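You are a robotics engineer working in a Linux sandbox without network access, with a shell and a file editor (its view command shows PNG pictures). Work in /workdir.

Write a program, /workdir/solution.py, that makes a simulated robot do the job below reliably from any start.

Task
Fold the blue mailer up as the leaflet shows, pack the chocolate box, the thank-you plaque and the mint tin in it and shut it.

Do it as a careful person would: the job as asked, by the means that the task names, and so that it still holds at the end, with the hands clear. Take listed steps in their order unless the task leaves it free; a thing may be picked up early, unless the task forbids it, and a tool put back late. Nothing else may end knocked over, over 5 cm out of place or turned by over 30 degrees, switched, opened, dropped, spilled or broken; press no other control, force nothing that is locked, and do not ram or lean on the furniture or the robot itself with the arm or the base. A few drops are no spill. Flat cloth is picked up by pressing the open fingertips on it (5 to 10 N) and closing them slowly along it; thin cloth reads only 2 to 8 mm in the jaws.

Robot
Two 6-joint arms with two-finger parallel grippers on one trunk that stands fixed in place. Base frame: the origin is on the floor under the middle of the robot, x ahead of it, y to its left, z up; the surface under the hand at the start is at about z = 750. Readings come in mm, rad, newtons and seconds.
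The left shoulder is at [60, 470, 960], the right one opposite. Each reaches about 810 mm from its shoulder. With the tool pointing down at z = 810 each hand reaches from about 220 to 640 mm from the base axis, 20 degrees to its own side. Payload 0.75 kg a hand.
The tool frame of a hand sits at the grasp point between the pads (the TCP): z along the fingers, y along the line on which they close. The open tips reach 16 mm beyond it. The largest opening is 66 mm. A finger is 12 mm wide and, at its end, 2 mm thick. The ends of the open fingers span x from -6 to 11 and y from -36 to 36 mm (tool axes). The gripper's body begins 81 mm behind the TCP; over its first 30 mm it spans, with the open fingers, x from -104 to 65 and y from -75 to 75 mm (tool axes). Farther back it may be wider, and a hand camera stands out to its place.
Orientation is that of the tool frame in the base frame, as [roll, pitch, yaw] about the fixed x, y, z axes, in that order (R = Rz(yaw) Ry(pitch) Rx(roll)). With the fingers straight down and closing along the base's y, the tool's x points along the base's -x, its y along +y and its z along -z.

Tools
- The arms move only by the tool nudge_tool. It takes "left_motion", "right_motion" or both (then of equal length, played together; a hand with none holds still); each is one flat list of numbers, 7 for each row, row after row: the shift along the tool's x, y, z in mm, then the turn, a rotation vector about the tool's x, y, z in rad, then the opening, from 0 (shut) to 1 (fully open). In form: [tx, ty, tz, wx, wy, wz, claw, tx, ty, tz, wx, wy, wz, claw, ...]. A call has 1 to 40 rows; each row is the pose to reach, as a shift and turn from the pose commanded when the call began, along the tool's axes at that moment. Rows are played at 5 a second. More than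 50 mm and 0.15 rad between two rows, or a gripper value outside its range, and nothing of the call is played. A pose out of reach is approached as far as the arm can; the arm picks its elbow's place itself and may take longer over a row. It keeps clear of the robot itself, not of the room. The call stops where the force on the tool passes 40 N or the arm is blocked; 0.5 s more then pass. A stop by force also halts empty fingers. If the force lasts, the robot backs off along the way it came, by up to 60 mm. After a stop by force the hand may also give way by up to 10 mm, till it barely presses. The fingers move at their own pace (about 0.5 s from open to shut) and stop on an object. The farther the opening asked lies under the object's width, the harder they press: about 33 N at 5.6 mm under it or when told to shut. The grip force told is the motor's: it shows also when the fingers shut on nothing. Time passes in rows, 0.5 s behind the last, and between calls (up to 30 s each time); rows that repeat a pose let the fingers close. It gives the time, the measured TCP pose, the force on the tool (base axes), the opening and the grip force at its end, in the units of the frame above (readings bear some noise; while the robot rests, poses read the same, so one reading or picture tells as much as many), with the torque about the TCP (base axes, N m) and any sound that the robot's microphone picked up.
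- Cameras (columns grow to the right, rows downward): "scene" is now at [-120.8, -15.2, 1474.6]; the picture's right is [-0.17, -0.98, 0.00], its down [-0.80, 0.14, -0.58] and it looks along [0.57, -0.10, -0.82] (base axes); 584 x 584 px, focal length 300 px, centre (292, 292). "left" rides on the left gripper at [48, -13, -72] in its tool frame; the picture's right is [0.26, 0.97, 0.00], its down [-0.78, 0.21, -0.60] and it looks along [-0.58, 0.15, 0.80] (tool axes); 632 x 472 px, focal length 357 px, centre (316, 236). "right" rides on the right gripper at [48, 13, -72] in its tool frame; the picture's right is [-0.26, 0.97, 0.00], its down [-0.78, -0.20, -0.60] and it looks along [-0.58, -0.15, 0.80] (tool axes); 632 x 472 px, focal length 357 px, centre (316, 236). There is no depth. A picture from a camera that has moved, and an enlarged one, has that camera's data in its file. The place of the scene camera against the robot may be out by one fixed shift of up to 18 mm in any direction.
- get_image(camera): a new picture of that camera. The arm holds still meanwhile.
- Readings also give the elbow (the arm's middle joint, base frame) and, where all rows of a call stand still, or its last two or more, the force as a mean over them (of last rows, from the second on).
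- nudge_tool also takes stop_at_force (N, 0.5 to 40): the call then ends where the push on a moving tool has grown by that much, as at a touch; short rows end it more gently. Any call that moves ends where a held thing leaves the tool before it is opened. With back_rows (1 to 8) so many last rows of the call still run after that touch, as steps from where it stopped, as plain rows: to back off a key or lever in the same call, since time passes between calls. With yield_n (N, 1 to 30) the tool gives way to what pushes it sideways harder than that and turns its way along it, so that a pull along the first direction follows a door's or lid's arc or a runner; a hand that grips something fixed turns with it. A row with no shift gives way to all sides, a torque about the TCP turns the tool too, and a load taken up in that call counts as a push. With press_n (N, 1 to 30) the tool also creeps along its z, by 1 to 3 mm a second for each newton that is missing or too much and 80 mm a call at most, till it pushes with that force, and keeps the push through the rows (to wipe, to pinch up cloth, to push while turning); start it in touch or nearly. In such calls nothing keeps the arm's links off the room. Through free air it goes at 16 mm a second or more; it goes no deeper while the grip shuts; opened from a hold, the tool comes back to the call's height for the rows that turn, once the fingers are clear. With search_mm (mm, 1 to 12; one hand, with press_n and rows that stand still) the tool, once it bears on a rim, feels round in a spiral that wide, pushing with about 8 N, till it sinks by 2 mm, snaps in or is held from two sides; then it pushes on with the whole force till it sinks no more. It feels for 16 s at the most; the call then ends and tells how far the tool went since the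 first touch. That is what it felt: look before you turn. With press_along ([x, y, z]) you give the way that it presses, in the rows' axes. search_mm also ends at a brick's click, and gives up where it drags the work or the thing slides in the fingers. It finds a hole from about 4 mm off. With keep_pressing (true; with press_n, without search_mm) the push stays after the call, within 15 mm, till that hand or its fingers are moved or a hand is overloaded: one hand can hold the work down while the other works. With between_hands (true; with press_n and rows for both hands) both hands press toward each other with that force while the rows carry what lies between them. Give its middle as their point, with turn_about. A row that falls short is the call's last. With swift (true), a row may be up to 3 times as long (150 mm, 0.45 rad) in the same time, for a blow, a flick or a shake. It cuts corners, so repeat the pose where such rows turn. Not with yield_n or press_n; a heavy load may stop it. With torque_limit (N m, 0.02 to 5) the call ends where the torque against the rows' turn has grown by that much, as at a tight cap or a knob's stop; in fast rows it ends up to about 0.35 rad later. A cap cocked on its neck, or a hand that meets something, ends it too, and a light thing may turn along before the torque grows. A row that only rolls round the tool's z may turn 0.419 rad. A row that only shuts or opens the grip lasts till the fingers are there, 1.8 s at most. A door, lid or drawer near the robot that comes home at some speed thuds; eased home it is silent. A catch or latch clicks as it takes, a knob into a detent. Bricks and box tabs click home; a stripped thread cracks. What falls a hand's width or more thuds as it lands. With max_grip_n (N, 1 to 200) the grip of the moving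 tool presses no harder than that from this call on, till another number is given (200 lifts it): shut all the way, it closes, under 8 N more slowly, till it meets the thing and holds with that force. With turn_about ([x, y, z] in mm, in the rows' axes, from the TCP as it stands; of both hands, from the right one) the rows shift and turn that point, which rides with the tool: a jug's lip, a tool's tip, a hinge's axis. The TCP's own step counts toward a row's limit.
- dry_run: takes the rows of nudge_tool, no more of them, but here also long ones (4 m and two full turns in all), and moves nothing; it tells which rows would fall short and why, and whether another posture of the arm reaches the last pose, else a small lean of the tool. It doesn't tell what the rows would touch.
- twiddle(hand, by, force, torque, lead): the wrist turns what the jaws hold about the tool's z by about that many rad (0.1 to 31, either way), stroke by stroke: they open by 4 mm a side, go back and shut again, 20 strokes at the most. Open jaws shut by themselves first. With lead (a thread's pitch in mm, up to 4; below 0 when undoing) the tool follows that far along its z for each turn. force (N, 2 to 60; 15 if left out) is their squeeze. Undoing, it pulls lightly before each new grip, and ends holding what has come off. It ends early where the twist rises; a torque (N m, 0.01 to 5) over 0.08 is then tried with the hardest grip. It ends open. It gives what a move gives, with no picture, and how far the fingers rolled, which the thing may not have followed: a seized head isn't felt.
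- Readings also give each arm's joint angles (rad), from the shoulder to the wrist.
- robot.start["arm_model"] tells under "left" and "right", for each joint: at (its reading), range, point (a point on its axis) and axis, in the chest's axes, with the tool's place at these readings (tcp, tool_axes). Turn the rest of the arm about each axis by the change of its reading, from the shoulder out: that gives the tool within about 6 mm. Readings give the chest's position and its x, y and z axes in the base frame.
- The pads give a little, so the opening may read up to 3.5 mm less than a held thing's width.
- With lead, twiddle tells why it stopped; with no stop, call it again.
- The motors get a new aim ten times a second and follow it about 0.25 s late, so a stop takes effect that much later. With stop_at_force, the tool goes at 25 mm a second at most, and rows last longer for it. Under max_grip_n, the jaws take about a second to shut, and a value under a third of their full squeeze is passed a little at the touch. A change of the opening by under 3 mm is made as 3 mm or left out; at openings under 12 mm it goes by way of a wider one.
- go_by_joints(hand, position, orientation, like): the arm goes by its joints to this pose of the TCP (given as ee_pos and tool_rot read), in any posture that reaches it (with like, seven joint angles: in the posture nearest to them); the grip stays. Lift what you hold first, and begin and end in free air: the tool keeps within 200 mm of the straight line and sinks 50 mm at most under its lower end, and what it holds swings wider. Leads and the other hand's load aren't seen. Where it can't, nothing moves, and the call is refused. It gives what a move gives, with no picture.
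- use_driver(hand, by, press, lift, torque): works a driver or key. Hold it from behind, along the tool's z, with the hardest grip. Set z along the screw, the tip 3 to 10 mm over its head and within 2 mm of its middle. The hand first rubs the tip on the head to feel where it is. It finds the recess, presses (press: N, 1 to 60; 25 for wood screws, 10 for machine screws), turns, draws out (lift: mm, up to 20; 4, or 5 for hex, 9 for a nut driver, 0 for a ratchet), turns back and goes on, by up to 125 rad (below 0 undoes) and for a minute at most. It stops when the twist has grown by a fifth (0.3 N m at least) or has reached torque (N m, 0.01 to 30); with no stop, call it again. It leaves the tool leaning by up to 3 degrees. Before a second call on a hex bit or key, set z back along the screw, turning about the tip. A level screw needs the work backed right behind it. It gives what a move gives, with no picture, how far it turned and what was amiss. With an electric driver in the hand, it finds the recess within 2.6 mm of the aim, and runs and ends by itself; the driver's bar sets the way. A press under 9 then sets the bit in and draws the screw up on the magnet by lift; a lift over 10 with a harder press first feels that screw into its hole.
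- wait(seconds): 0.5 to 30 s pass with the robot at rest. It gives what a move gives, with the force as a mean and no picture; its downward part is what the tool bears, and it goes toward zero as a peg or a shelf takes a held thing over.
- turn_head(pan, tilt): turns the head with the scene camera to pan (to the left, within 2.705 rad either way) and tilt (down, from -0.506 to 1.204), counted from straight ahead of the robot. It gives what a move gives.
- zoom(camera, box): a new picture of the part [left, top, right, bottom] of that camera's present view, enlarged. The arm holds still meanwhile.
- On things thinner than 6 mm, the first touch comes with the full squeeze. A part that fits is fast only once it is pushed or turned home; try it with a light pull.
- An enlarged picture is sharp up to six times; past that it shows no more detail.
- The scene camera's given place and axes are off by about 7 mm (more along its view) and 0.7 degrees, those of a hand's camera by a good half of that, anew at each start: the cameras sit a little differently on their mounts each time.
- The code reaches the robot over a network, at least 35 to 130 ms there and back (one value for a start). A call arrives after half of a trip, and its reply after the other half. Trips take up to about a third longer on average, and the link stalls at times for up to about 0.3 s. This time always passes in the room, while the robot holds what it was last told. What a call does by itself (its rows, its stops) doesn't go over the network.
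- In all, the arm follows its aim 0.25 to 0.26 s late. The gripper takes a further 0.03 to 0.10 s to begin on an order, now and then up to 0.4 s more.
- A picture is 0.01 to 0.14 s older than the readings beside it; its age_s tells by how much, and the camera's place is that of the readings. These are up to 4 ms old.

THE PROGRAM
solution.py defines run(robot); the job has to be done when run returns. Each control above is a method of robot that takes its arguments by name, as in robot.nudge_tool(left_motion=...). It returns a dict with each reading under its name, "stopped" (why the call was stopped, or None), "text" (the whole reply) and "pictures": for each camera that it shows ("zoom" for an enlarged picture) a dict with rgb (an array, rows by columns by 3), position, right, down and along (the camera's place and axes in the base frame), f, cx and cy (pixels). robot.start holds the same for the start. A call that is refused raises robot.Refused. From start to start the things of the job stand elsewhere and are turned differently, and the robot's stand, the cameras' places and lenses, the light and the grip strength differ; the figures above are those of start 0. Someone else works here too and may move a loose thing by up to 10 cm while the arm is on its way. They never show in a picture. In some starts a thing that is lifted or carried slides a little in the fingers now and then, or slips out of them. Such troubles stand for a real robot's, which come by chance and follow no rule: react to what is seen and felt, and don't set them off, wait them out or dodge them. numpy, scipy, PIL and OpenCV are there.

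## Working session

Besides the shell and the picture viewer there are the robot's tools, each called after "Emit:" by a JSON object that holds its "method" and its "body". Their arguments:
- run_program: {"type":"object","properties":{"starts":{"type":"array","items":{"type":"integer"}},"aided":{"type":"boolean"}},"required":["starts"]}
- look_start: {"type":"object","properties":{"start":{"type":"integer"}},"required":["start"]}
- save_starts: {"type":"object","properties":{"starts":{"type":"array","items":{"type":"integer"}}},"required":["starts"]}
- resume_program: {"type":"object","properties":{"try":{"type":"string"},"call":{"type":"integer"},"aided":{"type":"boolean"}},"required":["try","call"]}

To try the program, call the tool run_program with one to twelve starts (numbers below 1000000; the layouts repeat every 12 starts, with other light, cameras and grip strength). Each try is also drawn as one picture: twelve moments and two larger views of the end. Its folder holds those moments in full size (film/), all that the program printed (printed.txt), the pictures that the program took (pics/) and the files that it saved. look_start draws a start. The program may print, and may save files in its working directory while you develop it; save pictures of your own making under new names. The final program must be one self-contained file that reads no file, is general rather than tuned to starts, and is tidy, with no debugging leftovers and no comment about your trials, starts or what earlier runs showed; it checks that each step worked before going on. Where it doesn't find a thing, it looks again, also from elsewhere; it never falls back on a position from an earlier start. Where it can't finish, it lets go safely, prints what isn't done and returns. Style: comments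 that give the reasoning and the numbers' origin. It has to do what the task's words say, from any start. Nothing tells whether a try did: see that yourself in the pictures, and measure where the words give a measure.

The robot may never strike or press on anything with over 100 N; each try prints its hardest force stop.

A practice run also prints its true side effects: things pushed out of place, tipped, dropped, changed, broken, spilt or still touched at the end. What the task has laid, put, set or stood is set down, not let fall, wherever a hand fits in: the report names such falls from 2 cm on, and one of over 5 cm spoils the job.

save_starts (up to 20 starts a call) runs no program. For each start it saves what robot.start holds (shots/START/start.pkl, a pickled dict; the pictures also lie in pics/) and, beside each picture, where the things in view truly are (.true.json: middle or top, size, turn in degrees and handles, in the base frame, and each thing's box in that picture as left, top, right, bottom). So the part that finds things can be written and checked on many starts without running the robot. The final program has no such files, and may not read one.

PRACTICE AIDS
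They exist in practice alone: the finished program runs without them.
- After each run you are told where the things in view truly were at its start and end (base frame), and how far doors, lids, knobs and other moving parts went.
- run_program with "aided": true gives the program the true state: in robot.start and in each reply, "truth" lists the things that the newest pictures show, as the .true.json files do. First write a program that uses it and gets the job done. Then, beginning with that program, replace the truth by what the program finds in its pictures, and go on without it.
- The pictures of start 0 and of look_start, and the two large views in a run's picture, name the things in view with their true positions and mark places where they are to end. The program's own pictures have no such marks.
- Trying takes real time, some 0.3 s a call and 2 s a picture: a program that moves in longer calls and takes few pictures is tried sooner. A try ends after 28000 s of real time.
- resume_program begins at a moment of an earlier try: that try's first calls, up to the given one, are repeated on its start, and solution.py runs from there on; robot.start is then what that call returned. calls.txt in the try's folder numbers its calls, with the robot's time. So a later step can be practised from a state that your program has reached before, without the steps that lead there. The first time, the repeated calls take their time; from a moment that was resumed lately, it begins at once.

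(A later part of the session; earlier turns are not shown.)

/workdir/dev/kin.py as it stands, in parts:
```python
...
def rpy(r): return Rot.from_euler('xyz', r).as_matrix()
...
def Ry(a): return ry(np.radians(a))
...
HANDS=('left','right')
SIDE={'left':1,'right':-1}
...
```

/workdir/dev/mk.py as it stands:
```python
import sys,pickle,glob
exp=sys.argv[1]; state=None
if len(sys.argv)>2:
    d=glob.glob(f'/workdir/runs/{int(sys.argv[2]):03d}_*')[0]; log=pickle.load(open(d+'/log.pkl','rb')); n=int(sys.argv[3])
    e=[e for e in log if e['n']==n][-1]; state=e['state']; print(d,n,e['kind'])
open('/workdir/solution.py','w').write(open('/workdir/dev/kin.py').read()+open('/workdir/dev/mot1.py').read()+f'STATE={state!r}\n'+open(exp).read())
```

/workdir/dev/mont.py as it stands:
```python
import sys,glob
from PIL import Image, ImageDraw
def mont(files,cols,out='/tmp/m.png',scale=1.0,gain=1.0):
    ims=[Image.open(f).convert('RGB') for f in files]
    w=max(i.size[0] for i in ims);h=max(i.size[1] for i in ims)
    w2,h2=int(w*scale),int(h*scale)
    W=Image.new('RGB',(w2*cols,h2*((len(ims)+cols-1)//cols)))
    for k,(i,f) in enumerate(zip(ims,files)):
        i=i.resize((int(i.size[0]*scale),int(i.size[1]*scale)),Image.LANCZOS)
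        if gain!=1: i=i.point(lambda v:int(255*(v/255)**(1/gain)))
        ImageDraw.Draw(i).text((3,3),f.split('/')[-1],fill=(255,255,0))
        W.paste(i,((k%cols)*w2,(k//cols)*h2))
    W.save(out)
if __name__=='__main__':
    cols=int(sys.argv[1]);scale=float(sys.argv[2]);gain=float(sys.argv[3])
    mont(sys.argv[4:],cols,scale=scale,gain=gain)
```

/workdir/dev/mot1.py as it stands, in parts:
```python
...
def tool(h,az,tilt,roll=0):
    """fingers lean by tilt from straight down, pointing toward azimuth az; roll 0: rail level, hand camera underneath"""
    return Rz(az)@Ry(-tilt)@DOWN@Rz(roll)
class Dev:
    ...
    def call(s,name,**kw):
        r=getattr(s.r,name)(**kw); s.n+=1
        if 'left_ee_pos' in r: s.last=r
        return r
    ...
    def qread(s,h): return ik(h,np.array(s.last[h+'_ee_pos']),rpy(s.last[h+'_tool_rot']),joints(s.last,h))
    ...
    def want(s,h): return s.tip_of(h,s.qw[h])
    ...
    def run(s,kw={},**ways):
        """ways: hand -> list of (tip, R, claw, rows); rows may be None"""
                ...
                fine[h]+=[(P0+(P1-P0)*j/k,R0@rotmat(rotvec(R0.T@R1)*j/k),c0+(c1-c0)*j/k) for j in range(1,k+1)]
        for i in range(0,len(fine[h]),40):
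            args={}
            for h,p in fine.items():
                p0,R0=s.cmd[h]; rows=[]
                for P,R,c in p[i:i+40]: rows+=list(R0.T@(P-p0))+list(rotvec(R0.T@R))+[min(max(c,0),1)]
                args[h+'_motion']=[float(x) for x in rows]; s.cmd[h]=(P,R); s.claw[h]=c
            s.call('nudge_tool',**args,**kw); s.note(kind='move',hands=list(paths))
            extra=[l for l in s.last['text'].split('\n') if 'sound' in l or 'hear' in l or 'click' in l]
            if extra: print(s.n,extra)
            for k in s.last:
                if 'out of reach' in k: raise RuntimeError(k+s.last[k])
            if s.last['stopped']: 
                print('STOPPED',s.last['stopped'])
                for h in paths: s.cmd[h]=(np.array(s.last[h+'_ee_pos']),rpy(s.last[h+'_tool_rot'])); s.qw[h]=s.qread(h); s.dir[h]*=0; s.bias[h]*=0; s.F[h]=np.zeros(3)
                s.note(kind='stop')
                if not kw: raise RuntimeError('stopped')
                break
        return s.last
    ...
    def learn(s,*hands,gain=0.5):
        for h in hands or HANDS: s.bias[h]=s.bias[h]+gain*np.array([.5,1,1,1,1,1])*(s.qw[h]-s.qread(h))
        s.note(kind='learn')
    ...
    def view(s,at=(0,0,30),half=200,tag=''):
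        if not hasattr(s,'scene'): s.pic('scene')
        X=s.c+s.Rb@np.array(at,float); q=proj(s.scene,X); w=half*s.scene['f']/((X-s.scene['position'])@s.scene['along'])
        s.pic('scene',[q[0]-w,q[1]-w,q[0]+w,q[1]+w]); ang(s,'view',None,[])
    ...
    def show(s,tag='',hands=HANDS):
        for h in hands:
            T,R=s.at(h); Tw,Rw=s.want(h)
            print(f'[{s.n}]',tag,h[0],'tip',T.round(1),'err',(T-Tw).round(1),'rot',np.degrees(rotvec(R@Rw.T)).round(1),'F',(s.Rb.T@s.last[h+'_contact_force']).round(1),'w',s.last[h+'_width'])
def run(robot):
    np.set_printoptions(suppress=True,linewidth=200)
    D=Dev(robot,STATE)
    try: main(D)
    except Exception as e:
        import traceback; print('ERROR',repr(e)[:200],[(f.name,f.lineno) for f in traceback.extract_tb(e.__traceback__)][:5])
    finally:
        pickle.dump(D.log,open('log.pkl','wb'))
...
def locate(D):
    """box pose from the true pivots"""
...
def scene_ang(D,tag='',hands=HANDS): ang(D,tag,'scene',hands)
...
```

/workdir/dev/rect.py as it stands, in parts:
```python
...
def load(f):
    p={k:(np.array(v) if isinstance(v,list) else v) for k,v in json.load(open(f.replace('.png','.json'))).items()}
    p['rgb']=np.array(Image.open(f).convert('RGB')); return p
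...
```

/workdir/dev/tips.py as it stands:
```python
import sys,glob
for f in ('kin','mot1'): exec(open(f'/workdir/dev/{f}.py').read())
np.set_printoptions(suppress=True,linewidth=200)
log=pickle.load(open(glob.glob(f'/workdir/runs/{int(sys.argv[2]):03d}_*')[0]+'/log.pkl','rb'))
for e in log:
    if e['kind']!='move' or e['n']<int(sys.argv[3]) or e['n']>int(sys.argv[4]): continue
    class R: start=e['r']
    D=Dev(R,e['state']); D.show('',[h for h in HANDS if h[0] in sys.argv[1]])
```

```bash
cd /workdir; python3 dev/tips.py lr 43 103 146; ls runs/043_start2/pics; python3 dev/mont.py 2 1.0 1.6 runs/043_start2/pics/*zoom.png
```

```text
[104]  l tip [ 1.7 55.1  2.7] err [ 1.7  3.1 -0.3] rot [ 0.5 -0.1 -0.1] F [ 1.6 -0.9 28.2] w 55.5
[104]  r tip [-106.  -163.4   33.7] err [5.5 1.6 6.7] rot [ 0.8  0.2 -0.8] F [-6.3 -6.3 30.1] w 0.0
[105]  l tip [ 1.9 55.1  2.7] err [ 1.9  3.1 -0.3] rot [ 0.5 -0.1 -0.1] F [ 2.5 -1.4 28.6] w 55.8
[105]  r tip [-35.4 -73.1  33.2] err [ 9.1 -5.1  6.2] rot [ 0.5 -0.1 -1.1] F [-5.7 -9.3 26.1] w 26.7
[107]  l tip [ 2.4 55.2  2.7] err [ 2.4  3.2 -0.3] rot [ 0.4 -0.1  0.3] F [ 2.7 -1.3 27.5] w 55.5
[107]  r tip [-47.7 -71.6  33. ] err [ 4.8 -3.6  6. ] rot [ 0.3 -0.3 -0.3] F [-10.1 -11.6  31.3] w 5.3
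[110]  l tip [ 2.4 55.   2.8] err [ 2.4  3.  -0.2] rot [ 0.4 -0.2  0.3] F [ 0.   0.5 28.8] w 55.8
[110]  r tip [  -8.8 -174.2   33.5] err [-0.3  5.8  6.5] rot [ 0.4 -1.1  1.3] F [ 5.3  4.4 11. ] w 65.7
[112]  l tip [ 2.3 55.1  2.8] err [ 2.3  3.1 -0.2] rot [ 0.4 -0.2  0.1] F [ 1.4 -0.  26.6] w 55.8
[112]  r tip [ 106.3 -164.3   16.2] err [ -5.2   0.7 -10.8] rot [-0.7 -0.1  0.7] F [-6.8 -1.2  3.7] w 0.0
[113]  l tip [ 2.3 55.1  2.8] err [ 2.3  3.1 -0.2] rot [ 0.4 -0.2  0.1] F [ 0.3  1.3 27.8] w 55.5
[113]  r tip [ 42.4 -65.8  24.3] err [-2.1  2.2 -2.7] rot [-0.1  0.2  0.3] F [-4.8 -2.6  5.3] w 26.7
[115]  l tip [ 1.5 54.5  3. ] err [1.5 2.5 0. ] rot [ 0.4 -0.2 -0.7] F [ 0.5  0.3 26.7] w 55.2
[115]  r tip [ 54.6 -68.8  24.6] err [ 2.1 -0.8 -2.4] rot [ 0.1  0.6 -0.5] F [10.4  5.  -6. ] w 6.5
[118]  l tip [ 1.6 54.5  3. ] err [1.6 2.5 0. ] rot [ 0.3 -0.3 -0.5] F [ 0.2  0.7 28.3] w 55.5
[118]  r tip [   6.9 -181.4   22.7] err [-1.6 -1.4 -4.3] rot [-0.3  0.5 -0.2] F [ 5.7  0.  -7.1] w 66.0
[121]  l tip [ 1.7 54.8  3. ] err [1.6 2.5 0. ] rot [ 0.3 -0.3 -0.5] F [ 0.4  1.5 28.1] w 55.5
[121]  r tip [ -20.1 -201.4  129.3] err [-0.1 -1.4 -0.7] rot [-0.1 -0.1  0.4] F [ 5.7  1.1 -3.4] w 66.0
[122]  l tip [ 1.7 54.8  3. ] err [1.6 2.5 0. ] rot [ 0.3 -0.3 -0.5] F [-0.2  0.8 27.6] w 55.5
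[122]  r tip [ 164.6 -267.3  163.2] err [-0.1 -0.8 -3.8] rot [-0.3  0.3  0.1] F [ 2.1 -0.5 -5.4] w 66.0
[124]  l tip [ 1.8 54.8  3. ] err [1.6 2.5 0. ] rot [ 0.3 -0.3 -0.4] F [-0.5  1.2 26.7] w 55.5
[124]  r tip [ -21.8 -199.2  128.7] err [-1.8  0.8 -1.3] rot [-0.2 -0.1  0.3] F [ 0.5 -0.2 -4.2] w 66.0
[125]  l tip [ 1.8 54.8  3. ] err [1.6 2.5 0. ] rot [ 0.3 -0.3 -0.4] F [-0.3  0.4 26.8] w 55.8
[125]  r tip [  -2.1 -260.1   65.2] err [-2.1 -1.1 -4.8] rot [-0.3  0.2 -0.1] F [0.6 0.  3.3] w 66.0
[126]  l tip [ 1.8 54.8  3. ] err [1.6 2.5 0. ] rot [ 0.3 -0.3 -0.4] F [-0.7  1.9 27.9] w 55.8
[126]  r tip [  -1.1 -258.8   11.3] err [-1.1  0.2 -3.3] rot [-0.1  0.2 -0.2] F [ 0.8 -0.1  3.3] w 66.0
[127]  l tip [ 1.8 54.8  3. ] err [1.6 2.5 0. ] rot [ 0.3 -0.3 -0.4] F [ 0.2  0.6 25. ] w 55.5
[127]  r tip [  -1.2 -259.8    0.1] err [-1.2 -0.8 -0.5] rot [-0.1  0.2 -0.1] F [0.  0.2 8.6] w 65.7
[128]  l tip [ 1.8 55.2  2.7] err [ 1.6  3.  -0.3] rot [ 0.4 -0.1 -0.1] F [-0.7  1.3 28.3] w 55.8
[128]  r tip [   1.4 -219.8   63.2] err [1.4 5.2 4.7] rot [ 1.2 -0.  -0.9] F [-2.1 -6.8  2.7] w 66.0
[130]  l tip [ 1.8 55.1  2.7] err [ 1.6  2.9 -0.3] rot [ 0.4 -0.1 -0.1] F [ 0.   1.3 26.4] w 55.8
[130]  r tip [   0.1 -330.4   59.8] err [ 0.1 -0.4 -0.2] rot [-0.2  0.  -0.1] F [1.2 0.6 2.3] w 66.0
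[131]  l tip [ 1.8 55.1  2.7] err [ 1.6  2.9 -0.3] rot [ 0.4 -0.1 -0.1] F [-0.1  0.7 26.9] w 55.8
[131]  r tip [   1.3 -264.7    6.9] err [ 1.3 -0.7 -0.1] rot [-0.  -0.3 -0.1] F [-5.2 -0.3  3.3] w 0.0
[132]  l tip [ 1.9 55.2  2.7] err [ 1.7  3.  -0.3] rot [ 0.4 -0.2 -0. ] F [-0.   1.6 27.5] w 55.5
[132]  r tip [ -0.6 -93.1  99.8] err [-0.6  1.2  0.4] rot [0.2 0.1 0.3] F [-5.4 -2.5  4.9] w 0.0
[134]  l tip [ 2.  55.3  2.7] err [ 1.8  3.  -0.3] rot [ 0.4 -0.2 -0. ] F [-0.2  1.4 27.7] w 55.5
[134]  r tip [ -1.  -60.7 112.5] err [-3.  11.3 16.5] rot [ 1.5 -0.5  0.4] F [-4.4 -5.3  9.7] w 39.4
[136]  l tip [ 2.2 55.3  2.5] err [ 2.   3.  -0.5] rot [ 0.3 -0.2 -0. ] F [ 0.3  1.5 26.9] w 55.5
[136]  r tip [ -1.5 -36.  104.9] err [-3.5 14.  24.9] rot [ 2.2 -0.7 -0.2] F [-14.7 -10.3  31.5] w 56.4
[138]  l tip [ 2.9 55.5  3.4] err [2.7 3.3 0.4] rot [ 0.4 -0.2 -0. ] F [-2.8  4.8  1.4] w 55.8
[138]  r tip [  4.8 -36.9  97.8] err [ 2.8 14.1 48.8] rot [11.   0.2  0.7] F [3.9 2.6 4.6] w 52.7
[140]  l tip [ 0.8 53.8  3.5] err [0.6 1.5 0.5] rot [ 0.3 -0.4 -0. ] F [-0.3 -2.7  1.3] w 55.5
[140]  r tip [ -1.6 -57.8  35.5] err [-3.6 20.2 13.5] rot [ 2.3 -1.7  1.2] F [-3.8  1.4  7.8] w 20.8
[142]  l tip [-3.7 50.7  3.7] err [-3.9 -1.5  0.7] rot [ 0.2 -0.4 -0.7] F [-0.1 -3.3  0.8] w 55.5
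[142]  r tip [ -3.3 -76.9  25.7] err [-5.3 16.1  8.7] rot [ 1.4 -1.2  1.4] F [ 5.8 11.8  3.1] w 6.2
[145]  l tip [-1.2 51.4  3.7] err [-1.4 -0.8  0.7] rot [ 0.1 -0.3 -0.7] F [-0.7 -2.  -0.1] w 55.5
[145]  r tip [  4.2 -92.3  24.8] err [2.2 4.2 7.8] rot [ 0.9 -1.   0.5] F [1.  1.6 0.6] w 39.7
115_scene.json
115_scene.png
130_scene.json
130_scene.png
133_scene.json
133_scene.png
136_scene.json
136_scene.png
138_scene.json
138_scene.png
141_scene.json
141_scene.png
144_scene.json
144_scene.png
146_scene.json
146_scene.png
147_scene.json
147_scene.png
157_right.json
157_right.png
162_scene.json
162_scene.png
164_scene.json
164_scene.png
166_scene.json
166_scene.png
168_scene.json
168_scene.png
170_scene.json
170_scene.png
172_scene.json
172_scene.png
173_zoom.json
173_zoom.png
175_zoom.json
175_zoom.png
```

View /tmp/m.png

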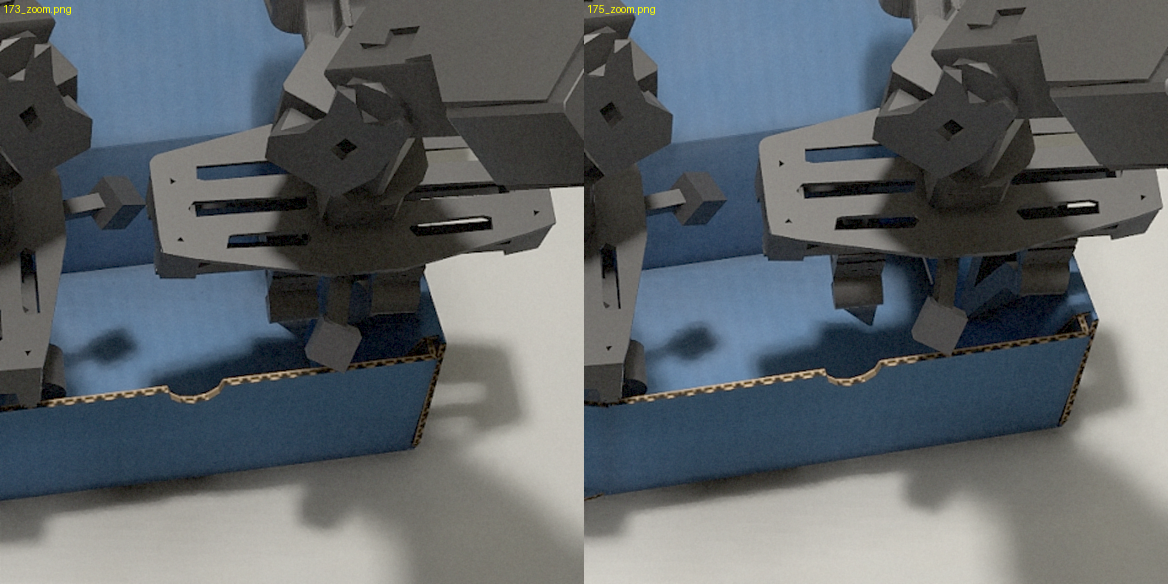

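```bash
cd /workdir; cat >> dev/mot1.py <<'E'
def side_roll(D,h,U=2):
    s=SIDE[h]; D.fing[h]=-s; RT=lambda t:Ry(-np.interp(t,[0,55],[12,0]))@tool(h,-90*s,t,-90*s); kw={'max_grip_n':200}
    def at(v,z,t,w=0,F=(0,0),n=None):
        if w is None: w=(100-v)/np.cos(np.radians(t))
        return ([U,s*v,z],RT(t),w/66,n,[0,-s*F[0],-F[1]])
    for way in ([at(78,101,72,0,(2,0.5),2),at(60,97,78,0,(2,1.5),3)],[at(58,88,78,0,(3,12),4)],[at(58,80,66,0,(2,15),3),at(58,74.5,58,0,(0,15),3),at(58,74.5,58,0,(0,15),8)],
        [at(57,78,45,0,(0,3),3),at(57,80,20,0,(0,2)),at(57,81,0,0,(0,2))],[at(57,81,0,56,(0,2),4),at(55,68,4,56,(0,2.5),2)],[at(56,50,6,48,(0,2.5),3),at(66,34,4,None,(0,2),3)],
        [at(78,24,0,None,(0,2),3)],[at(93,20,0,None,(0,2),4)]):
        D.run(kw,**{h:way}); scene_ang(D,'',[h]); D.show('',[h])
    D.view([0,s*70,50],120)
    T,R=D.want(h); D.fing[h]=0; T,R=D.want(h)
    D.run(kw,**{h:[(T,R,0.6,4)]}); D.view([0,s*70,50],120)
E
cat > /tmp/e.py <<'E'
def main(D):
    side_roll(D,'right')
E
python3 dev/mk.py /tmp/e.py 43 133; grep -n "" runs/043_start2/calls.txt | sed -n '150,165p'
```

```text
/workdir/runs/043_start2 133 pic
```

```bash
cd /workdir; head -3 runs/043_start2/calls.txt; tail -16 runs/043_start2/calls.txt
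```

```text
1 1.2 s turn_head
2 4.0 s nudge_tool
3 4.9 s nudge_tool
131 221.9 s nudge_tool
132 226.3 s nudge_tool
133 226.3 s get_image
134 227.7 s nudge_tool
135 227.8 s get_image
136 229.2 s nudge_tool
137 229.3 s get_image
138 230.6 s nudge_tool
139 230.6 s get_image
140 232.4 s nudge_tool
141 232.5 s get_image
142 233.7 s nudge_tool
143 233.8 s get_image
144 233.8 s zoom
145 235.2 s nudge_tool
146 235.3 s zoom
```

Emit:
{"method": "resume_program", "body": {"try": "043_start2", "call": 133, "aided": true}}

```text
start 2: the program ran to its end; ended at 245 s after 19 calls; force stops 2, the hardest at 55 N; side effects: gift box right inner is still touched; gift box left front ear is still touched; gift box left dust is still touched; gift box left back ear is still touched; picture: runs/044_start2/film.png
truly, at the start (base frame, mm): blue mailer middle [346.0, -65.0, 751.0], turned -74.0 degrees; chocolate box middle [434.0, 375.0, 758.0], turned -63.0 degrees; blue mailer inside top [350.0, -64.0, 753.0], turned -74.0 degrees; thank-you plaque middle [287.0, -351.0, 758.0], turned -83.0 degrees; mint tin middle [449.0, -361.0, 758.0], turned -79.0 degrees; blue mailer left outer wall middle [309.0, 66.0, 751.0], turned to -0.0 degrees (shut 90.0, open 0.0); blue mailer left back ear middle [402.0, 76.0, 751.0], turned to 0.0 degrees (shut 90.0, open 0.0); blue mailer right inner wall middle [405.0, -274.0, 751.0], turned to 0.0 degrees (shut 90.0, open 0.0); blue mailer left wall top middle [297.0, 105.0, 751.0], turned to 0.0 degrees (shut 90.0, open 0.0); blue mailer back wall middle [436.0, -39.0, 751.0], turned to -0.0 degrees (shut 90.0, open 0.0); blue mailer right wall top middle [394.0, -235.0, 751.0], turned to 0.0 degrees (shut 90.0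, open 0.0); blue mailer left inner wall middle [286.0, 144.0, 751.0], turned to 0.0 degrees (shut 90.0, open 0.0); blue mailer left front ear middle [224.0, 25.0, 751.0], turned to -0.0 degrees (shut 90.0, open 0.0); blue mailer left lid wing middle [493.0, 96.0, 751.0], turned to 0.0 degrees (shut 90.0, open 0.0); blue mailer front wall middle [256.0, -91.0, 751.0], turned to -0.0 degrees (shut 90.0, open 0.0); blue mailer right outer wall middle [383.0, -196.0, 751.0], turned to -0.0 degrees (shut 90.0, open 0.0)
truly, at the end (base frame, mm): blue mailer middle [398.0, -62.0, 751.0], turned -78.0 degrees; chocolate box middle [434.0, 375.0, 758.0], turned -63.0 degrees; blue mailer inside top [402.0, -61.0, 753.0], turned -78.0 degrees; thank-you plaque middle [341.0, -360.0, 758.0], turned -82.0 degrees; mint tin middle [450.0, -355.0, 758.0], turned -79.0 degrees; blue mailer right inner wall middle [414.0, -138.0, 793.0], turned to 67.4 degrees (shut 90.0, open 0.0); blue mailer left outer wall middle [371.0, 72.0, 752.0], turned to 0.0 degrees (shut 90.0, open 0.0); blue mailer right front ear middle [383.0, -162.0, 790.0], turned to 89.3 degrees (shut 90.0, open 0.0); blue mailer right outer wall middle [418.0, -159.0, 789.0], turned to 89.0 degrees (shut 90.0, open 0.0); blue mailer right wall top middle [418.0, -156.0, 827.0], turned to 90.4 degrees (shut 90.0, open 0.0); blue mailer left front ear middle [325.0, 44.0, 788.0], turned to 23.5 degrees (shut 90.0, open 0.0); blue mailer left back ear middle [428.0, 67.0, 788.0], turned to 11.3 degrees (shut 90.0, open 0.0); blue mailer right back ear middle [452.0, -148.0, 790.0], turned to 89.4 degrees (shut 90.0, open 0.0); blue mailer front wall middle [339.0, -74.0, 789.0], turned to 83.8 degrees (shut 90.0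, open 0.0); blue mailer left wall top middle [362.0, 112.0, 752.0], turned to 0.3 degrees (shut 90.0, open 0.0); blue mailer back wall middle [458.0, -49.0, 789.0], turned to 83.9 degrees (shut 90.0, open 0.0)
truly, parts that move: blue mailer left outer wall turns from 90 (shut) to 0 (open) degrees: -0 at the start, -0.5 to 0.1 on the way, 0 at the end; blue mailer left back ear turns from 90 (shut) to 0 (open) degrees: 0 at the start, 0 to 99.1 on the way, 11.3 at the end; blue mailer right inner wall turns from 90 (shut) to 0 (open) degrees: 0 at the start, 0 to 67.4 on the way, 67.4 at the end; blue mailer left wall top turns from 90 (shut) to 0 (open) degrees: 0 at the start, 0 to 0.4 on the way, 0.3 at the end; blue mailer back wall turns from 90 (shut) to 0 (open) degrees: -0 at the start, -0 to 89.9 on the way, 83.9 at the end; blue mailer right wall top turns from 90 (shut) to 0 (open) degrees: 0 at the start, -1.1 to 91.1 on the way, 90.4 at the end; blue mailer left inner wall turns from 90 (shut) to 0 (open) degrees: 0 at the start, 0 to 0 on the way, 0 at the end; blue mailer left front ear turns from 90 (shut) to 0 (open) degrees: -0 at the start, -0 to 99.2 on the way, 23.5 at the end
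135  bw=84 fw=86 lbe=99 lfe=99 rfe=100 riw=45 rwing=10 row=91 rwt=28 ([392.0, -20.0, 751.0], 6.0, 0) [ -1.6 -58.   94.4]
[135]  r tip [ -1.6 -58.   94.4] err [-3.6  2.  -2.6] rot [-0.9 -0.1  0.8] F [-4.7 -2.5  5.1] w 0.0
137  rfe=93 riw=22 row=90 rwt=81 ([392.0, -20.0, 751.0], 6.0, 0) [ -3.7 -54.5  85.1]
[137]  r tip [ -3.7 -54.5  85.1] err [-5.7  3.5 -2.9] rot [-2.1 -0.5  1.9] F [ 0.6 -0.5 22.6] w 0.0
139  bw=85 rfe=92 rwing=9 row=85 rwt=86 ([391.0, -20.0, 751.0], 6.0, 0) [ -3.7 -60.7  70.7]
[139]  r tip [ -3.7 -60.7  70.7] err [-5.7 -2.7 -3.8] rot [-3.7 -1.7  2.7] F [-1.5  2.4 19.1] w 0.0
141  lid=-37 rfe=91 riw=32 row=77 rwt=74 ([392.0, -20.0, 751.0], 6.0, 0) [  0.7 -59.4  77.5]
[141]  r tip [  0.7 -59.4  77.5] err [-1.3 -2.4 -3.5] rot [-0.4  0.1 -0.1] F [-6.2 -6.   1.8] w 0.0
143  riw=17 row=70 rwt=89 ([392.0, -20.0, 751.0], 6.0, 0) [ -1.6 -48.1  81.4]
[143]  r tip [ -1.6 -48.1  81.4] err [-3.6  6.9 13.4] rot [ 0.5 -0.7 -0.2] F [-6.5 -0.3 28.8] w 56.1
STOPPED stopped in row 3 (right hand): the force on the tool passed its limit at 55 N (the readings are from after the stop); the commanded pose is now the measured one
145  rfe=93 riw=23 rwing=8 row=73 rwt=84 ([392.0, -20.0, 751.0], 7.0, 0) [ -1.4 -58.6  82.3]
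[145]  r tip [ -1.4 -58.6  82.3] err [0. 0. 0.] rot [0. 0. 0.] F [-4.  -3.2  3.7] w 50.8
STOPPED stopped in row 3 (right hand): the force on the tool passed its limit at 43 N (the readings are from after the stop); the commanded pose is now the measured one
147  bw=90 fw=83 lid=-36 riw=22 row=88 rwt=81 ([404.0, -13.0, 751.0], 7.0, 0) [ 11.4 -52.2  80.1]
[147]  r tip [ 11.4 -52.2  80.1] err [0. 0. 0.] rot [0. 0. 0.] F [4.5 3.2 2.5] w 22.3
149  bw=89 fw=84 lfe=92 rfe=89 riw=64 row=89 rwt=91 ([398.0, -28.0, 752.0], 7.0, 0) [ -3.4 -70.3  39.9]
[149]  r tip [ -3.4 -70.3  39.9] err [-5.4 22.7 19.9] rot [ 2.4 -2.   1.3] F [ 3.4  9.6 12.9] w 5.0
150 view bw=87 lbe=91 lfe=74 ([397.0, -32.0, 752.0], 8.0, 0)
152 view bw=84 lbe=11 lfe=24 riw=67 rwt=90 ([398.0, -62.0, 751.0], 12.0, 0)
```

```bash
cd /workdir; cat >> dev/mot1.py <<'E'
def side_at(h,U=2):
    s=SIDE[h]; RT=lambda t:Ry(-np.interp(t,[0,55],[12,0]))@tool(h,-90*s,t,-90*s)
    def at(v,z,t,w=0,F=(0,0),n=None):
        if w is None: w=(100-v)/np.cos(np.radians(t))
        return ([U,s*v,z],RT(t),w/66,n,[0,-s*F[0],-F[1]])
    return at
def side_fork(D,h,look=True):
    s=SIDE[h]; D.fing[h]=-s; at=side_at(h); kw={'max_grip_n':200}
    for way in ([at(165,100,52,53)],[at(100,98,52,53,(1,0),4),at(66,96,50,None,(2,1),3)],[at(52,80,30,None,(2,2.5),4)],[at(50,62,17,None,(1.5,2.5),3)],[at(56,44,8,None,(1.5,2.5),3)],[at(70,29,3,None,(1,2),3)],
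        [at(84,22,0,None,(0,2),3)],[at(92,20,0,6,(0,1),3)]):
        D.run(kw,**{h:way}); scene_ang(D,'',[h]); D.show('',[h])
        if D.last['stopped']: return
    D.view([0,s*70,50],120)
    T,R=D.want(h); D.fing[h]=0; T,R=D.want(h)
    D.run(kw,**{h:[(T,R,0.6,4)]}); D.view([0,s*70,50],120)
E
cat > /tmp/e.py <<'E'
def main(D):
    h='right'; at=side_at(h); kw={'max_grip_n':200}
    D.run(kw,right=[at(62,88,66,0,(0,1),3),at(110,102,62,0,n=4),at(170,102,55,0,n=3)]); scene_ang(D,'',[h])
    side_fork(D,h)
E
python3 dev/mk.py /tmp/e.py 44 139
```

```text
/workdir/runs/044_start2 139 pic
```

Emit:
{"method": "resume_program", "body": {"try": "044_start2", "call": 139, "aided": true}}

```text
start 2: the program ran to its end; ended at 248 s after 16 calls; force stops 0; side effects: gift box right side is still touched; gift box right inner is still touched; picture: runs/045_start2/film.png
truly, at the start (base frame, mm): blue mailer middle [346.0, -65.0, 751.0], turned -74.0 degrees; chocolate box middle [434.0, 375.0, 758.0], turned -63.0 degrees; blue mailer inside top [350.0, -64.0, 753.0], turned -74.0 degrees; thank-you plaque middle [287.0, -351.0, 758.0], turned -83.0 degrees; mint tin middle [449.0, -361.0, 758.0], turned -79.0 degrees; blue mailer left outer wall middle [309.0, 66.0, 751.0], turned to -0.0 degrees (shut 90.0, open 0.0); blue mailer left back ear middle [402.0, 76.0, 751.0], turned to 0.0 degrees (shut 90.0, open 0.0); blue mailer right inner wall middle [405.0, -274.0, 751.0], turned to 0.0 degrees (shut 90.0, open 0.0); blue mailer left wall top middle [297.0, 105.0, 751.0], turned to 0.0 degrees (shut 90.0, open 0.0); blue mailer back wall middle [436.0, -39.0, 751.0], turned to -0.0 degrees (shut 90.0, open 0.0); blue mailer right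 wall top middle [394.0, -235.0, 751.0], turned to 0.0 degrees (shut 90.0, open 0.0); blue mailer left inner wall middle [286.0, 144.0, 751.0], turned to 0.0 degrees (shut 90.0, open 0.0); blue mailer left front ear middle [224.0, 25.0, 751.0], turned to -0.0 degrees (shut 90.0, open 0.0); blue mailer left lid wing middle [493.0, 96.0, 751.0], turned to 0.0 degrees (shut 90.0, open 0.0); blue mailer front wall middle [256.0, -91.0, 751.0], turned to -0.0 degrees (shut 90.0, open 0.0); blue mailer right outer wall middle [383.0, -196.0, 751.0], turned to -0.0 degrees (shut 90.0, open 0.0)
truly, at the end (base frame, mm): blue mailer middle [392.0, -19.0, 751.0], turned -83.0 degrees; chocolate box middle [434.0, 375.0, 758.0], turned -63.0 degrees; blue mailer inside top [396.0, -19.0, 753.0], turned -83.0 degrees; thank-you plaque middle [341.0, -360.0, 758.0], turned -82.0 degrees; mint tin middle [450.0, -355.0, 758.0], turned -79.0 degrees; blue mailer right inner wall middle [403.0, -105.0, 792.0], turned to 99.2 degrees (shut 90.0, open 0.0); blue mailer right outer wall middle [404.0, -117.0, 789.0], turned to 90.2 degrees (shut 90.0, open 0.0); blue mailer right front ear middle [370.0, -117.0, 789.0], turned to 90.4 degrees (shut 90.0, open 0.0); blue mailer right wall top middle [404.0, -113.0, 828.0], turned to 72.9 degrees (shut 90.0, open 0.0); blue mailer left back ear middle [416.0, 75.0, 790.0], turned to 99.0 degrees (shut 90.0, open 0.0); blue mailer left front ear middle [347.0, 67.0, 789.0], turned to 99.1 degrees (shut 90.0, open 0.0); blue mailer left outer wall middle [376.0, 116.0, 752.0], turned to 0.0 degrees (shut 90.0, open 0.0); blue mailer back wall middle [452.0, -12.0, 789.0], turned to 84.6 degrees (shut 90.0, open 0.0); blue mailer front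 wall middle [333.0, -26.0, 789.0], turned to 85.8 degrees (shut 90.0, open 0.0); blue mailer left wall top middle [371.0, 156.0, 752.0], turned to 0.3 degrees (shut 90.0, open 0.0); blue mailer right lid wing middle [502.0, -121.0, 869.0], turned to 8.3 degrees (shut 90.0, open 0.0)
truly, parts that move: blue mailer left outer wall turns from 90 (shut) to 0 (open) degrees: -0 at the start, -0 to -0 on the way, 0 at the end; blue mailer left back ear turns from 90 (shut) to 0 (open) degrees: 0 at the start, 0 to 99 on the way, 99 at the end; blue mailer right inner wall turns from 90 (shut) to 0 (open) degrees: 0 at the start, 0 to 99.2 on the way, 99.2 at the end; blue mailer left wall top turns from 90 (shut) to 0 (open) degrees: 0 at the start, 0 to 0.3 on the way, 0.3 at the end; blue mailer back wall turns from 90 (shut) to 0 (open) degrees: -0 at the start, -0 to 84.6 on the way, 84.6 at the end; blue mailer right wall top turns from 90 (shut) to 0 (open) degrees: 0 at the start, 0 to 93.4 on the way, 72.9 at the end; blue mailer left inner wall turns from 90 (shut) to 0 (open) degrees: 0 at the start, 0 to 0 on the way, 0 at the end; blue mailer left front ear turns from 90 (shut) to 0 (open) degrees: -0 at the start, -0 to 99.1 on the way, 99.1 at the end
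141  bw=85 fw=86 lbe=99 lfe=99 rbe=88 rfe=92 riw=22 row=47 rwt=48 ([392.0, -20.0, 751.0], 6.0, 0) [   0.6 -171.    99.5]
143   ([392.0, -20.0, 751.0], 6.0, 0) [  -0.1 -166.6   96.1]
[143]  r tip [  -0.1 -166.6   96.1] err [-2.1 -1.6 -3.9] rot [-0.2  0.6  0.3] F [-0.1  0.3  2.4] w 53.0
145  lid=-37 rwing=8 row=90 ([392.0, -20.0, 751.0], 6.0, 0) [ -0.5 -64.8  92.6]
[145]  r tip [ -0.5 -64.8  92.6] err [-2.5  1.2 -3.4] rot [-0.2  0.   0.6] F [-5.8 -5.1  3.2] w 53.0
147  riw=30 rwt=69 ([392.0, -20.0, 751.0], 6.0, 0) [ -2.1 -51.4  75. ]
[147]  r tip [ -2.1 -51.4  75. ] err [-4.1  0.6 -5. ] rot [-0.6  0.1  0.5] F [ 0.8 -1.6 -5.2] w 53.0
149  riw=34 rwt=82 ([392.0, -20.0, 751.0], 6.0, 0) [ -1.  -48.9  59.4]
[149]  r tip [ -1.  -48.9  59.4] err [-3.   1.1 -2.6] rot [-0.2  0.5  0.1] F [-6.1 -4.1  2. ] w 52.4
151  riw=43 rwt=92 ([392.0, -20.0, 751.0], 7.0, 0) [ -0.3 -54.7  42.9]
[151]  r tip [ -0.3 -54.7  42.9] err [-2.3  1.3 -1.1] rot [ 0.1  0.4 -0.2] F [-4.2 -6.3  3.8] w 44.6
153  riw=64 row=89 rwt=93 ([392.0, -19.0, 751.0], 7.0, 0) [  0.4 -69.1  28.4]
[153]  r tip [  0.4 -69.1  28.4] err [-1.6  0.9 -0.6] rot [-0.   0.1 -0.1] F [-4.3 -5.7  2.3] w 30.1
STOPPED stopped in row 3 (right hand): the held thing left the tool; the commanded pose is now the measured one
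155  riw=99 row=90 rwt=73 ([392.0, -19.0, 751.0], 7.0, 0) [  1.4 -82.1  26.8]
[155]  r tip [  1.4 -82.1  26.8] err [0. 0. 0.] rot [0. 0. 0.] F [-0.9 -1.4  5.5] w 16.1
```

```bash
cd /workdir; cat > /tmp/e.py <<'E'
def main(D):
    h='right'; s=-1; at=side_at(h); kw={'max_grip_n':200}
    for way in ([at(87,23,0,12,(0,2),3)],[at(92,19,0,5,(0,2),3)],[at(92,16,0,0,(0,5),3)]):
        D.run(kw,**{h:way}); print(D.last['text'][:300].replace('\n',' | ')); scene_ang(D,'',[h]); D.show('')
    D.view([0,s*70,50],120)
    D.fing[h]=0; T,R=D.want(h)
    D.run(kw,**{h:[(T,R,0.6,4)]}); D.view([0,s*70,50],120)
    D.run(kw,**{h:[(T+[0,0,100],R,0.6,4)]}); D.view([0,s*70,50],120)
E
python3 dev/mk.py /tmp/e.py 45 155
```

```text
/workdir/runs/045_start2 155 pic
```

Emit:
{"method": "resume_program", "body": {"try": "045_start2", "call": 155, "aided": true}}

```text
start 2: the program ran to its end; ended at 256 s after 11 calls; force stops 0; side effects: none; picture: runs/046_start2/film.png
truly, at the start (base frame, mm): blue mailer middle [346.0, -65.0, 751.0], turned -74.0 degrees; chocolate box middle [434.0, 375.0, 758.0], turned -63.0 degrees; blue mailer inside top [350.0, -64.0, 753.0], turned -74.0 degrees; thank-you plaque middle [287.0, -351.0, 758.0], turned -83.0 degrees; mint tin middle [449.0, -361.0, 758.0], turned -79.0 degrees; blue mailer left outer wall middle [309.0, 66.0, 751.0], turned to -0.0 degrees (shut 90.0, open 0.0); blue mailer left back ear middle [402.0, 76.0, 751.0], turned to 0.0 degrees (shut 90.0, open 0.0); blue mailer right inner wall middle [405.0, -274.0, 751.0], turned to 0.0 degrees (shut 90.0, open 0.0); blue mailer left wall top middle [297.0, 105.0, 751.0], turned to 0.0 degrees (shut 90.0, open 0.0); blue mailer back wall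 middle [436.0, -39.0, 751.0], turned to -0.0 degrees (shut 90.0, open 0.0); blue mailer right wall top middle [394.0, -235.0, 751.0], turned to 0.0 degrees (shut 90.0, open 0.0); blue mailer left inner wall middle [286.0, 144.0, 751.0], turned to 0.0 degrees (shut 90.0, open 0.0); blue mailer left front ear middle [224.0, 25.0, 751.0], turned to -0.0 degrees (shut 90.0, open 0.0); blue mailer left lid wing middle [493.0, 96.0, 751.0], turned to 0.0 degrees (shut 90.0, open 0.0); blue mailer front wall middle [256.0, -91.0, 751.0], turned to -0.0 degrees (shut 90.0, open 0.0); blue mailer right outer wall middle [383.0, -196.0, 751.0], turned to -0.0 degrees (shut 90.0, open 0.0)
truly, at the end (base frame, mm): blue mailer middle [397.0, -14.0, 751.0], turned -84.0 degrees; chocolate box middle [434.0, 375.0, 758.0], turned -63.0 degrees; blue mailer inside top [401.0, -14.0, 753.0], turned -84.0 degrees; thank-you plaque middle [341.0, -360.0, 758.0], turned -82.0 degrees; mint tin middle [450.0, -355.0, 758.0], turned -79.0 degrees; blue mailer left front ear middle [353.0, 73.0, 789.0], turned to 99.0 degrees (shut 90.0, open 0.0); blue mailer left back ear middle [422.0, 80.0, 790.0], turned to 98.9 degrees (shut 90.0, open 0.0); blue mailer right wall top middle [407.0, -109.0, 828.0], turned to 73.9 degrees (shut 90.0, open 0.0); blue mailer front wall middle [338.0, -20.0, 789.0], turned to 85.8 degrees (shut 90.0, open 0.0); blue mailer left outer wall middle [382.0, 121.0, 752.0], turned to 0.0 degrees (shut 90.0, open 0.0); blue mailer back wall middle [456.0, -7.0, 789.0], turned to 84.6 degrees (shut 90.0, open 0.0); blue mailer right inner wall middle [407.0, -105.0, 791.0], turned to 105.3 degrees (shut 90.0, open 0.0); blue mailer right outer wall middle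 [407.0, -112.0, 789.0], turned to 89.8 degrees (shut 90.0, open 0.0); blue mailer right front ear middle [373.0, -112.0, 789.0], turned to 89.5 degrees (shut 90.0, open 0.0); blue mailer right lid wing middle [505.0, -118.0, 869.0], turned to 8.3 degrees (shut 90.0, open 0.0); blue mailer left wall top middle [378.0, 162.0, 752.0], turned to 0.3 degrees (shut 90.0, open 0.0)
truly, parts that move: blue mailer left outer wall turns from 90 (shut) to 0 (open) degrees: -0 at the start, -0 to 0.1 on the way, 0 at the end; blue mailer left back ear turns from 90 (shut) to 0 (open) degrees: 0 at the start, 0 to 99 on the way, 98.9 at the end; blue mailer right inner wall turns from 90 (shut) to 0 (open) degrees: 0 at the start, 0 to 109.2 on the way, 105.3 at the end; blue mailer left wall top turns from 90 (shut) to 0 (open) degrees: 0 at the start, 0 to 0.3 on the way, 0.3 at the end; blue mailer back wall turns from 90 (shut) to 0 (open) degrees: -0 at the start, -0 to 84.6 on the way, 84.6 at the end; blue mailer right wall top turns from 90 (shut) to 0 (open) degrees: 0 at the start, 0 to 93.4 on the way, 73.9 at the end; blue mailer left inner wall turns from 90 (shut) to 0 (open) degrees: 0 at the start, 0 to 0 on the way, 0 at the end; blue mailer left front ear turns from 90 (shut) to 0 (open) degrees: -0 at the start, -0 to 99.1 on the way, 99 at the end
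time_s: 249.3 | left_ee_pos: [385.9, 37.6, 769.8] | left_tool_rot: [3.115, -0.031, -1.459] | left_contact_force: [-1.6, 3.1, 0.6] | left_torque: [-0.02, 0.08, -0.01] | left_width: 55.5 | left_finger_force: 0.1 | left_joint angles: [0.911, 0.888, 0.0, 1.145, 0.044, 1.096, 2.573] | left_elbow: [225.9, 255.9, 1103.1] | 
157  bw=85 fw=86 lbe=99 lfe=99 riw=106 rwing=8 row=90 rwt=70 ([393.0, -18.0, 751.0], 7.0, 0) [  2.7 -85.2  25.9]
[157]  l tip [ 3.  55.9  3.5] err [2.8 3.7 0.5] rot [ 0.4 -0.2 -0. ] F [-1.3  3.2  0.6] w 55.5
[157]  r tip [  2.7 -85.2  25.9] err [0.7 1.8 2.9] rot [ 0.6 -0.2  0.2] F [1.8 0.7 6.5] w 12.7
time_s: 251.1 | left_ee_pos: [386.0, 37.5, 769.8] | left_tool_rot: [3.115, -0.031, -1.459] | left_contact_force: [-1.8, 2.5, 0.9] | left_torque: [0.0, 0.06, -0.02] | left_width: 55.5 | left_finger_force: 0.1 | left_joint angles: [0.911, 0.888, 0.0, 1.145, 0.044, 1.096, 2.573] | left_elbow: [225.9, 255.9, 1103.1] | ri
159  lid=-37 riw=109 rwt=71 ([393.0, -17.0, 751.0], 7.0, 0) [  2.8 -88.9  25.4]
[159]  l tip [ 3.1 55.8  3.5] err [2.9 3.5 0.5] rot [ 0.4 -0.2 -0. ] F [-1.5  2.7  0.9] w 55.5
[159]  r tip [  2.8 -88.9  25.4] err [0.8 3.1 6.4] rot [ 0.6 -0.3  0.8] F [-0.5  0.9 11.9] w 8.4
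time_s: 252.3 | left_ee_pos: [386.0, 37.4, 769.8] | left_tool_rot: [3.115, -0.031, -1.459] | left_contact_force: [-1.8, 1.6, 0.5] | left_torque: [0.01, 0.04, 0.01] | left_width: 55.5 | left_finger_force: 0.1 | left_joint angles: [0.911, 0.888, 0.0, 1.145, 0.044, 1.096, 2.573] | left_elbow: [225.9, 255.9, 1103.1] | ri
161  lid=-36 ([397.0, -14.0, 752.0], 6.0, 0) [  5.6 -88.9  25.4]
[161]  l tip [ 3.1 55.7  3.5] err [2.9 3.4 0.5] rot [ 0.4 -0.2 -0. ] F [-1.6  1.8  0.5] w 55.5
[161]  r tip [  5.6 -88.9  25.4] err [3.6 3.1 9.4] rot [ 0.7 -0.8  0.3] F [-7.1 -6.5 15.1] w 8.1
162 view rfe=90 ([397.0, -14.0, 752.0], 6.0, 0)
164 view riw=105 rwt=74 ([397.0, -14.0, 751.0], 6.0, 0)
166 view  ([397.0, -14.0, 751.0], 6.0, 0)
```

```bash
cd /workdir; python3 dev/mont.py 3 0.8 1.6 runs/046_start2/pics/*zoom.png; python3 - <<'E'
import pickle
log=pickle.load(open('/workdir/runs/046_start2/log.pkl','rb'))
for e in log:
    if e['kind']=='move': print(e['n'],{k:v for k,v in e['r'].items() if not k.startswith(('left','right','chest','head','truth'))})
log=pickle.load(open('/workdir/runs/045_start2/log.pkl','rb'))
for e in log[-5:]:
    if e['kind']=='move': print(e['n'],{k:v for k,v in e['r'].items() if not k.startswith(('left','right','chest','head','truth'))})
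E
```

```text
156 {'stopped': None, 'time_s': 249.3}
158 {'stopped': None, 'time_s': 251.1}
160 {'stopped': None, 'time_s': 252.3}
163 {'stopped': None, 'time_s': 254.0}
165 {'stopped': None, 'time_s': 255.5}
152 {'stopped': None, 'time_s': 245.4}
154 {'stopped': 'stopped in row 3 (right hand): the held thing left the tool; the commanded pose is now the measured one', 'time_s': 247.5, 'stopped in row 3 (right hand)': 'the held thing left the tool; the commanded pose is now the measured one'}
```

View /tmp/m.png

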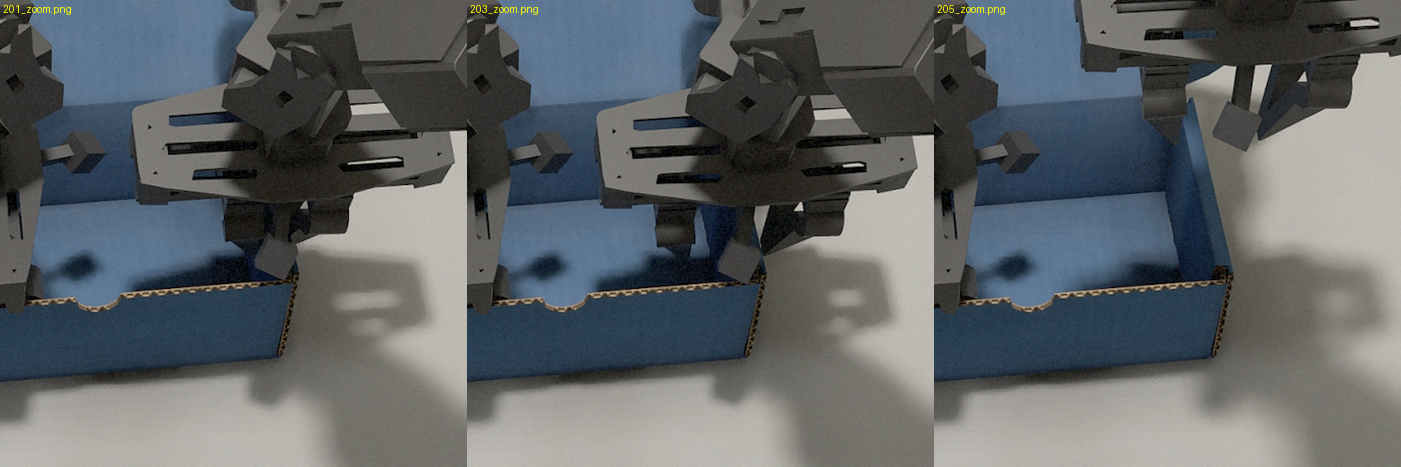

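```bash
cd /workdir; python3 - <<'E'
import re
s=open('dev/mot1.py').read()
s=s.replace("for h in paths: s.cmd[h]=(np.array(s.last[h+'_ee_pos'])","for h in HANDS: s.cmd[h]=(np.array(s.last[h+'_ee_pos'])")
s=s.replace("extra=[l for l in s.last['text'].split('\\n') if 'sound' in l or 'hear' in l or 'click' in l]","extra=[l for l in s.last['text'].split('\\n') if not l.startswith(('left_','right_','chest','head','time_s','stopped'))]")
open('dev/mot1.py','w').write(s)
E
cat > /tmp/e.py <<'E'
def main(D):
    h='right'; s=-1; at=side_at(h); kw={'max_grip_n':200}
    o='left'; D.cmd[o]=(np.array(D.last[o+'_ee_pos']),rpy(D.last[o+'_tool_rot'])); D.qw[o]=D.qread(o); D.dir[o]*=0; D.bias[o]*=0; D.F[o]=np.zeros(3)
    locate(D)
    D.run(kw,right=[at(80,125,10,0),at(60,105,68,0),at(60,92,68,0)]); D.learn(h)
    for F in (8,16,24):
        D.run(kw,right=[at(60,82,68,0,(0,F),3),at(60,82,68,0,(0,F),3)]); scene_ang(D,'',[h]); D.show('',[h])
    D.run(kw,right=[at(60,100,68,0,n=4),at(160,110,68,0)]); D.call('wait',seconds=5); D.view([0,s*70,50],120); print([t for t in D.truth if 'right inner' in t['name']])
E
python3 dev/mk.py /tmp/e.py 46 166
```

```text
/workdir/runs/046_start2 166 pic
```

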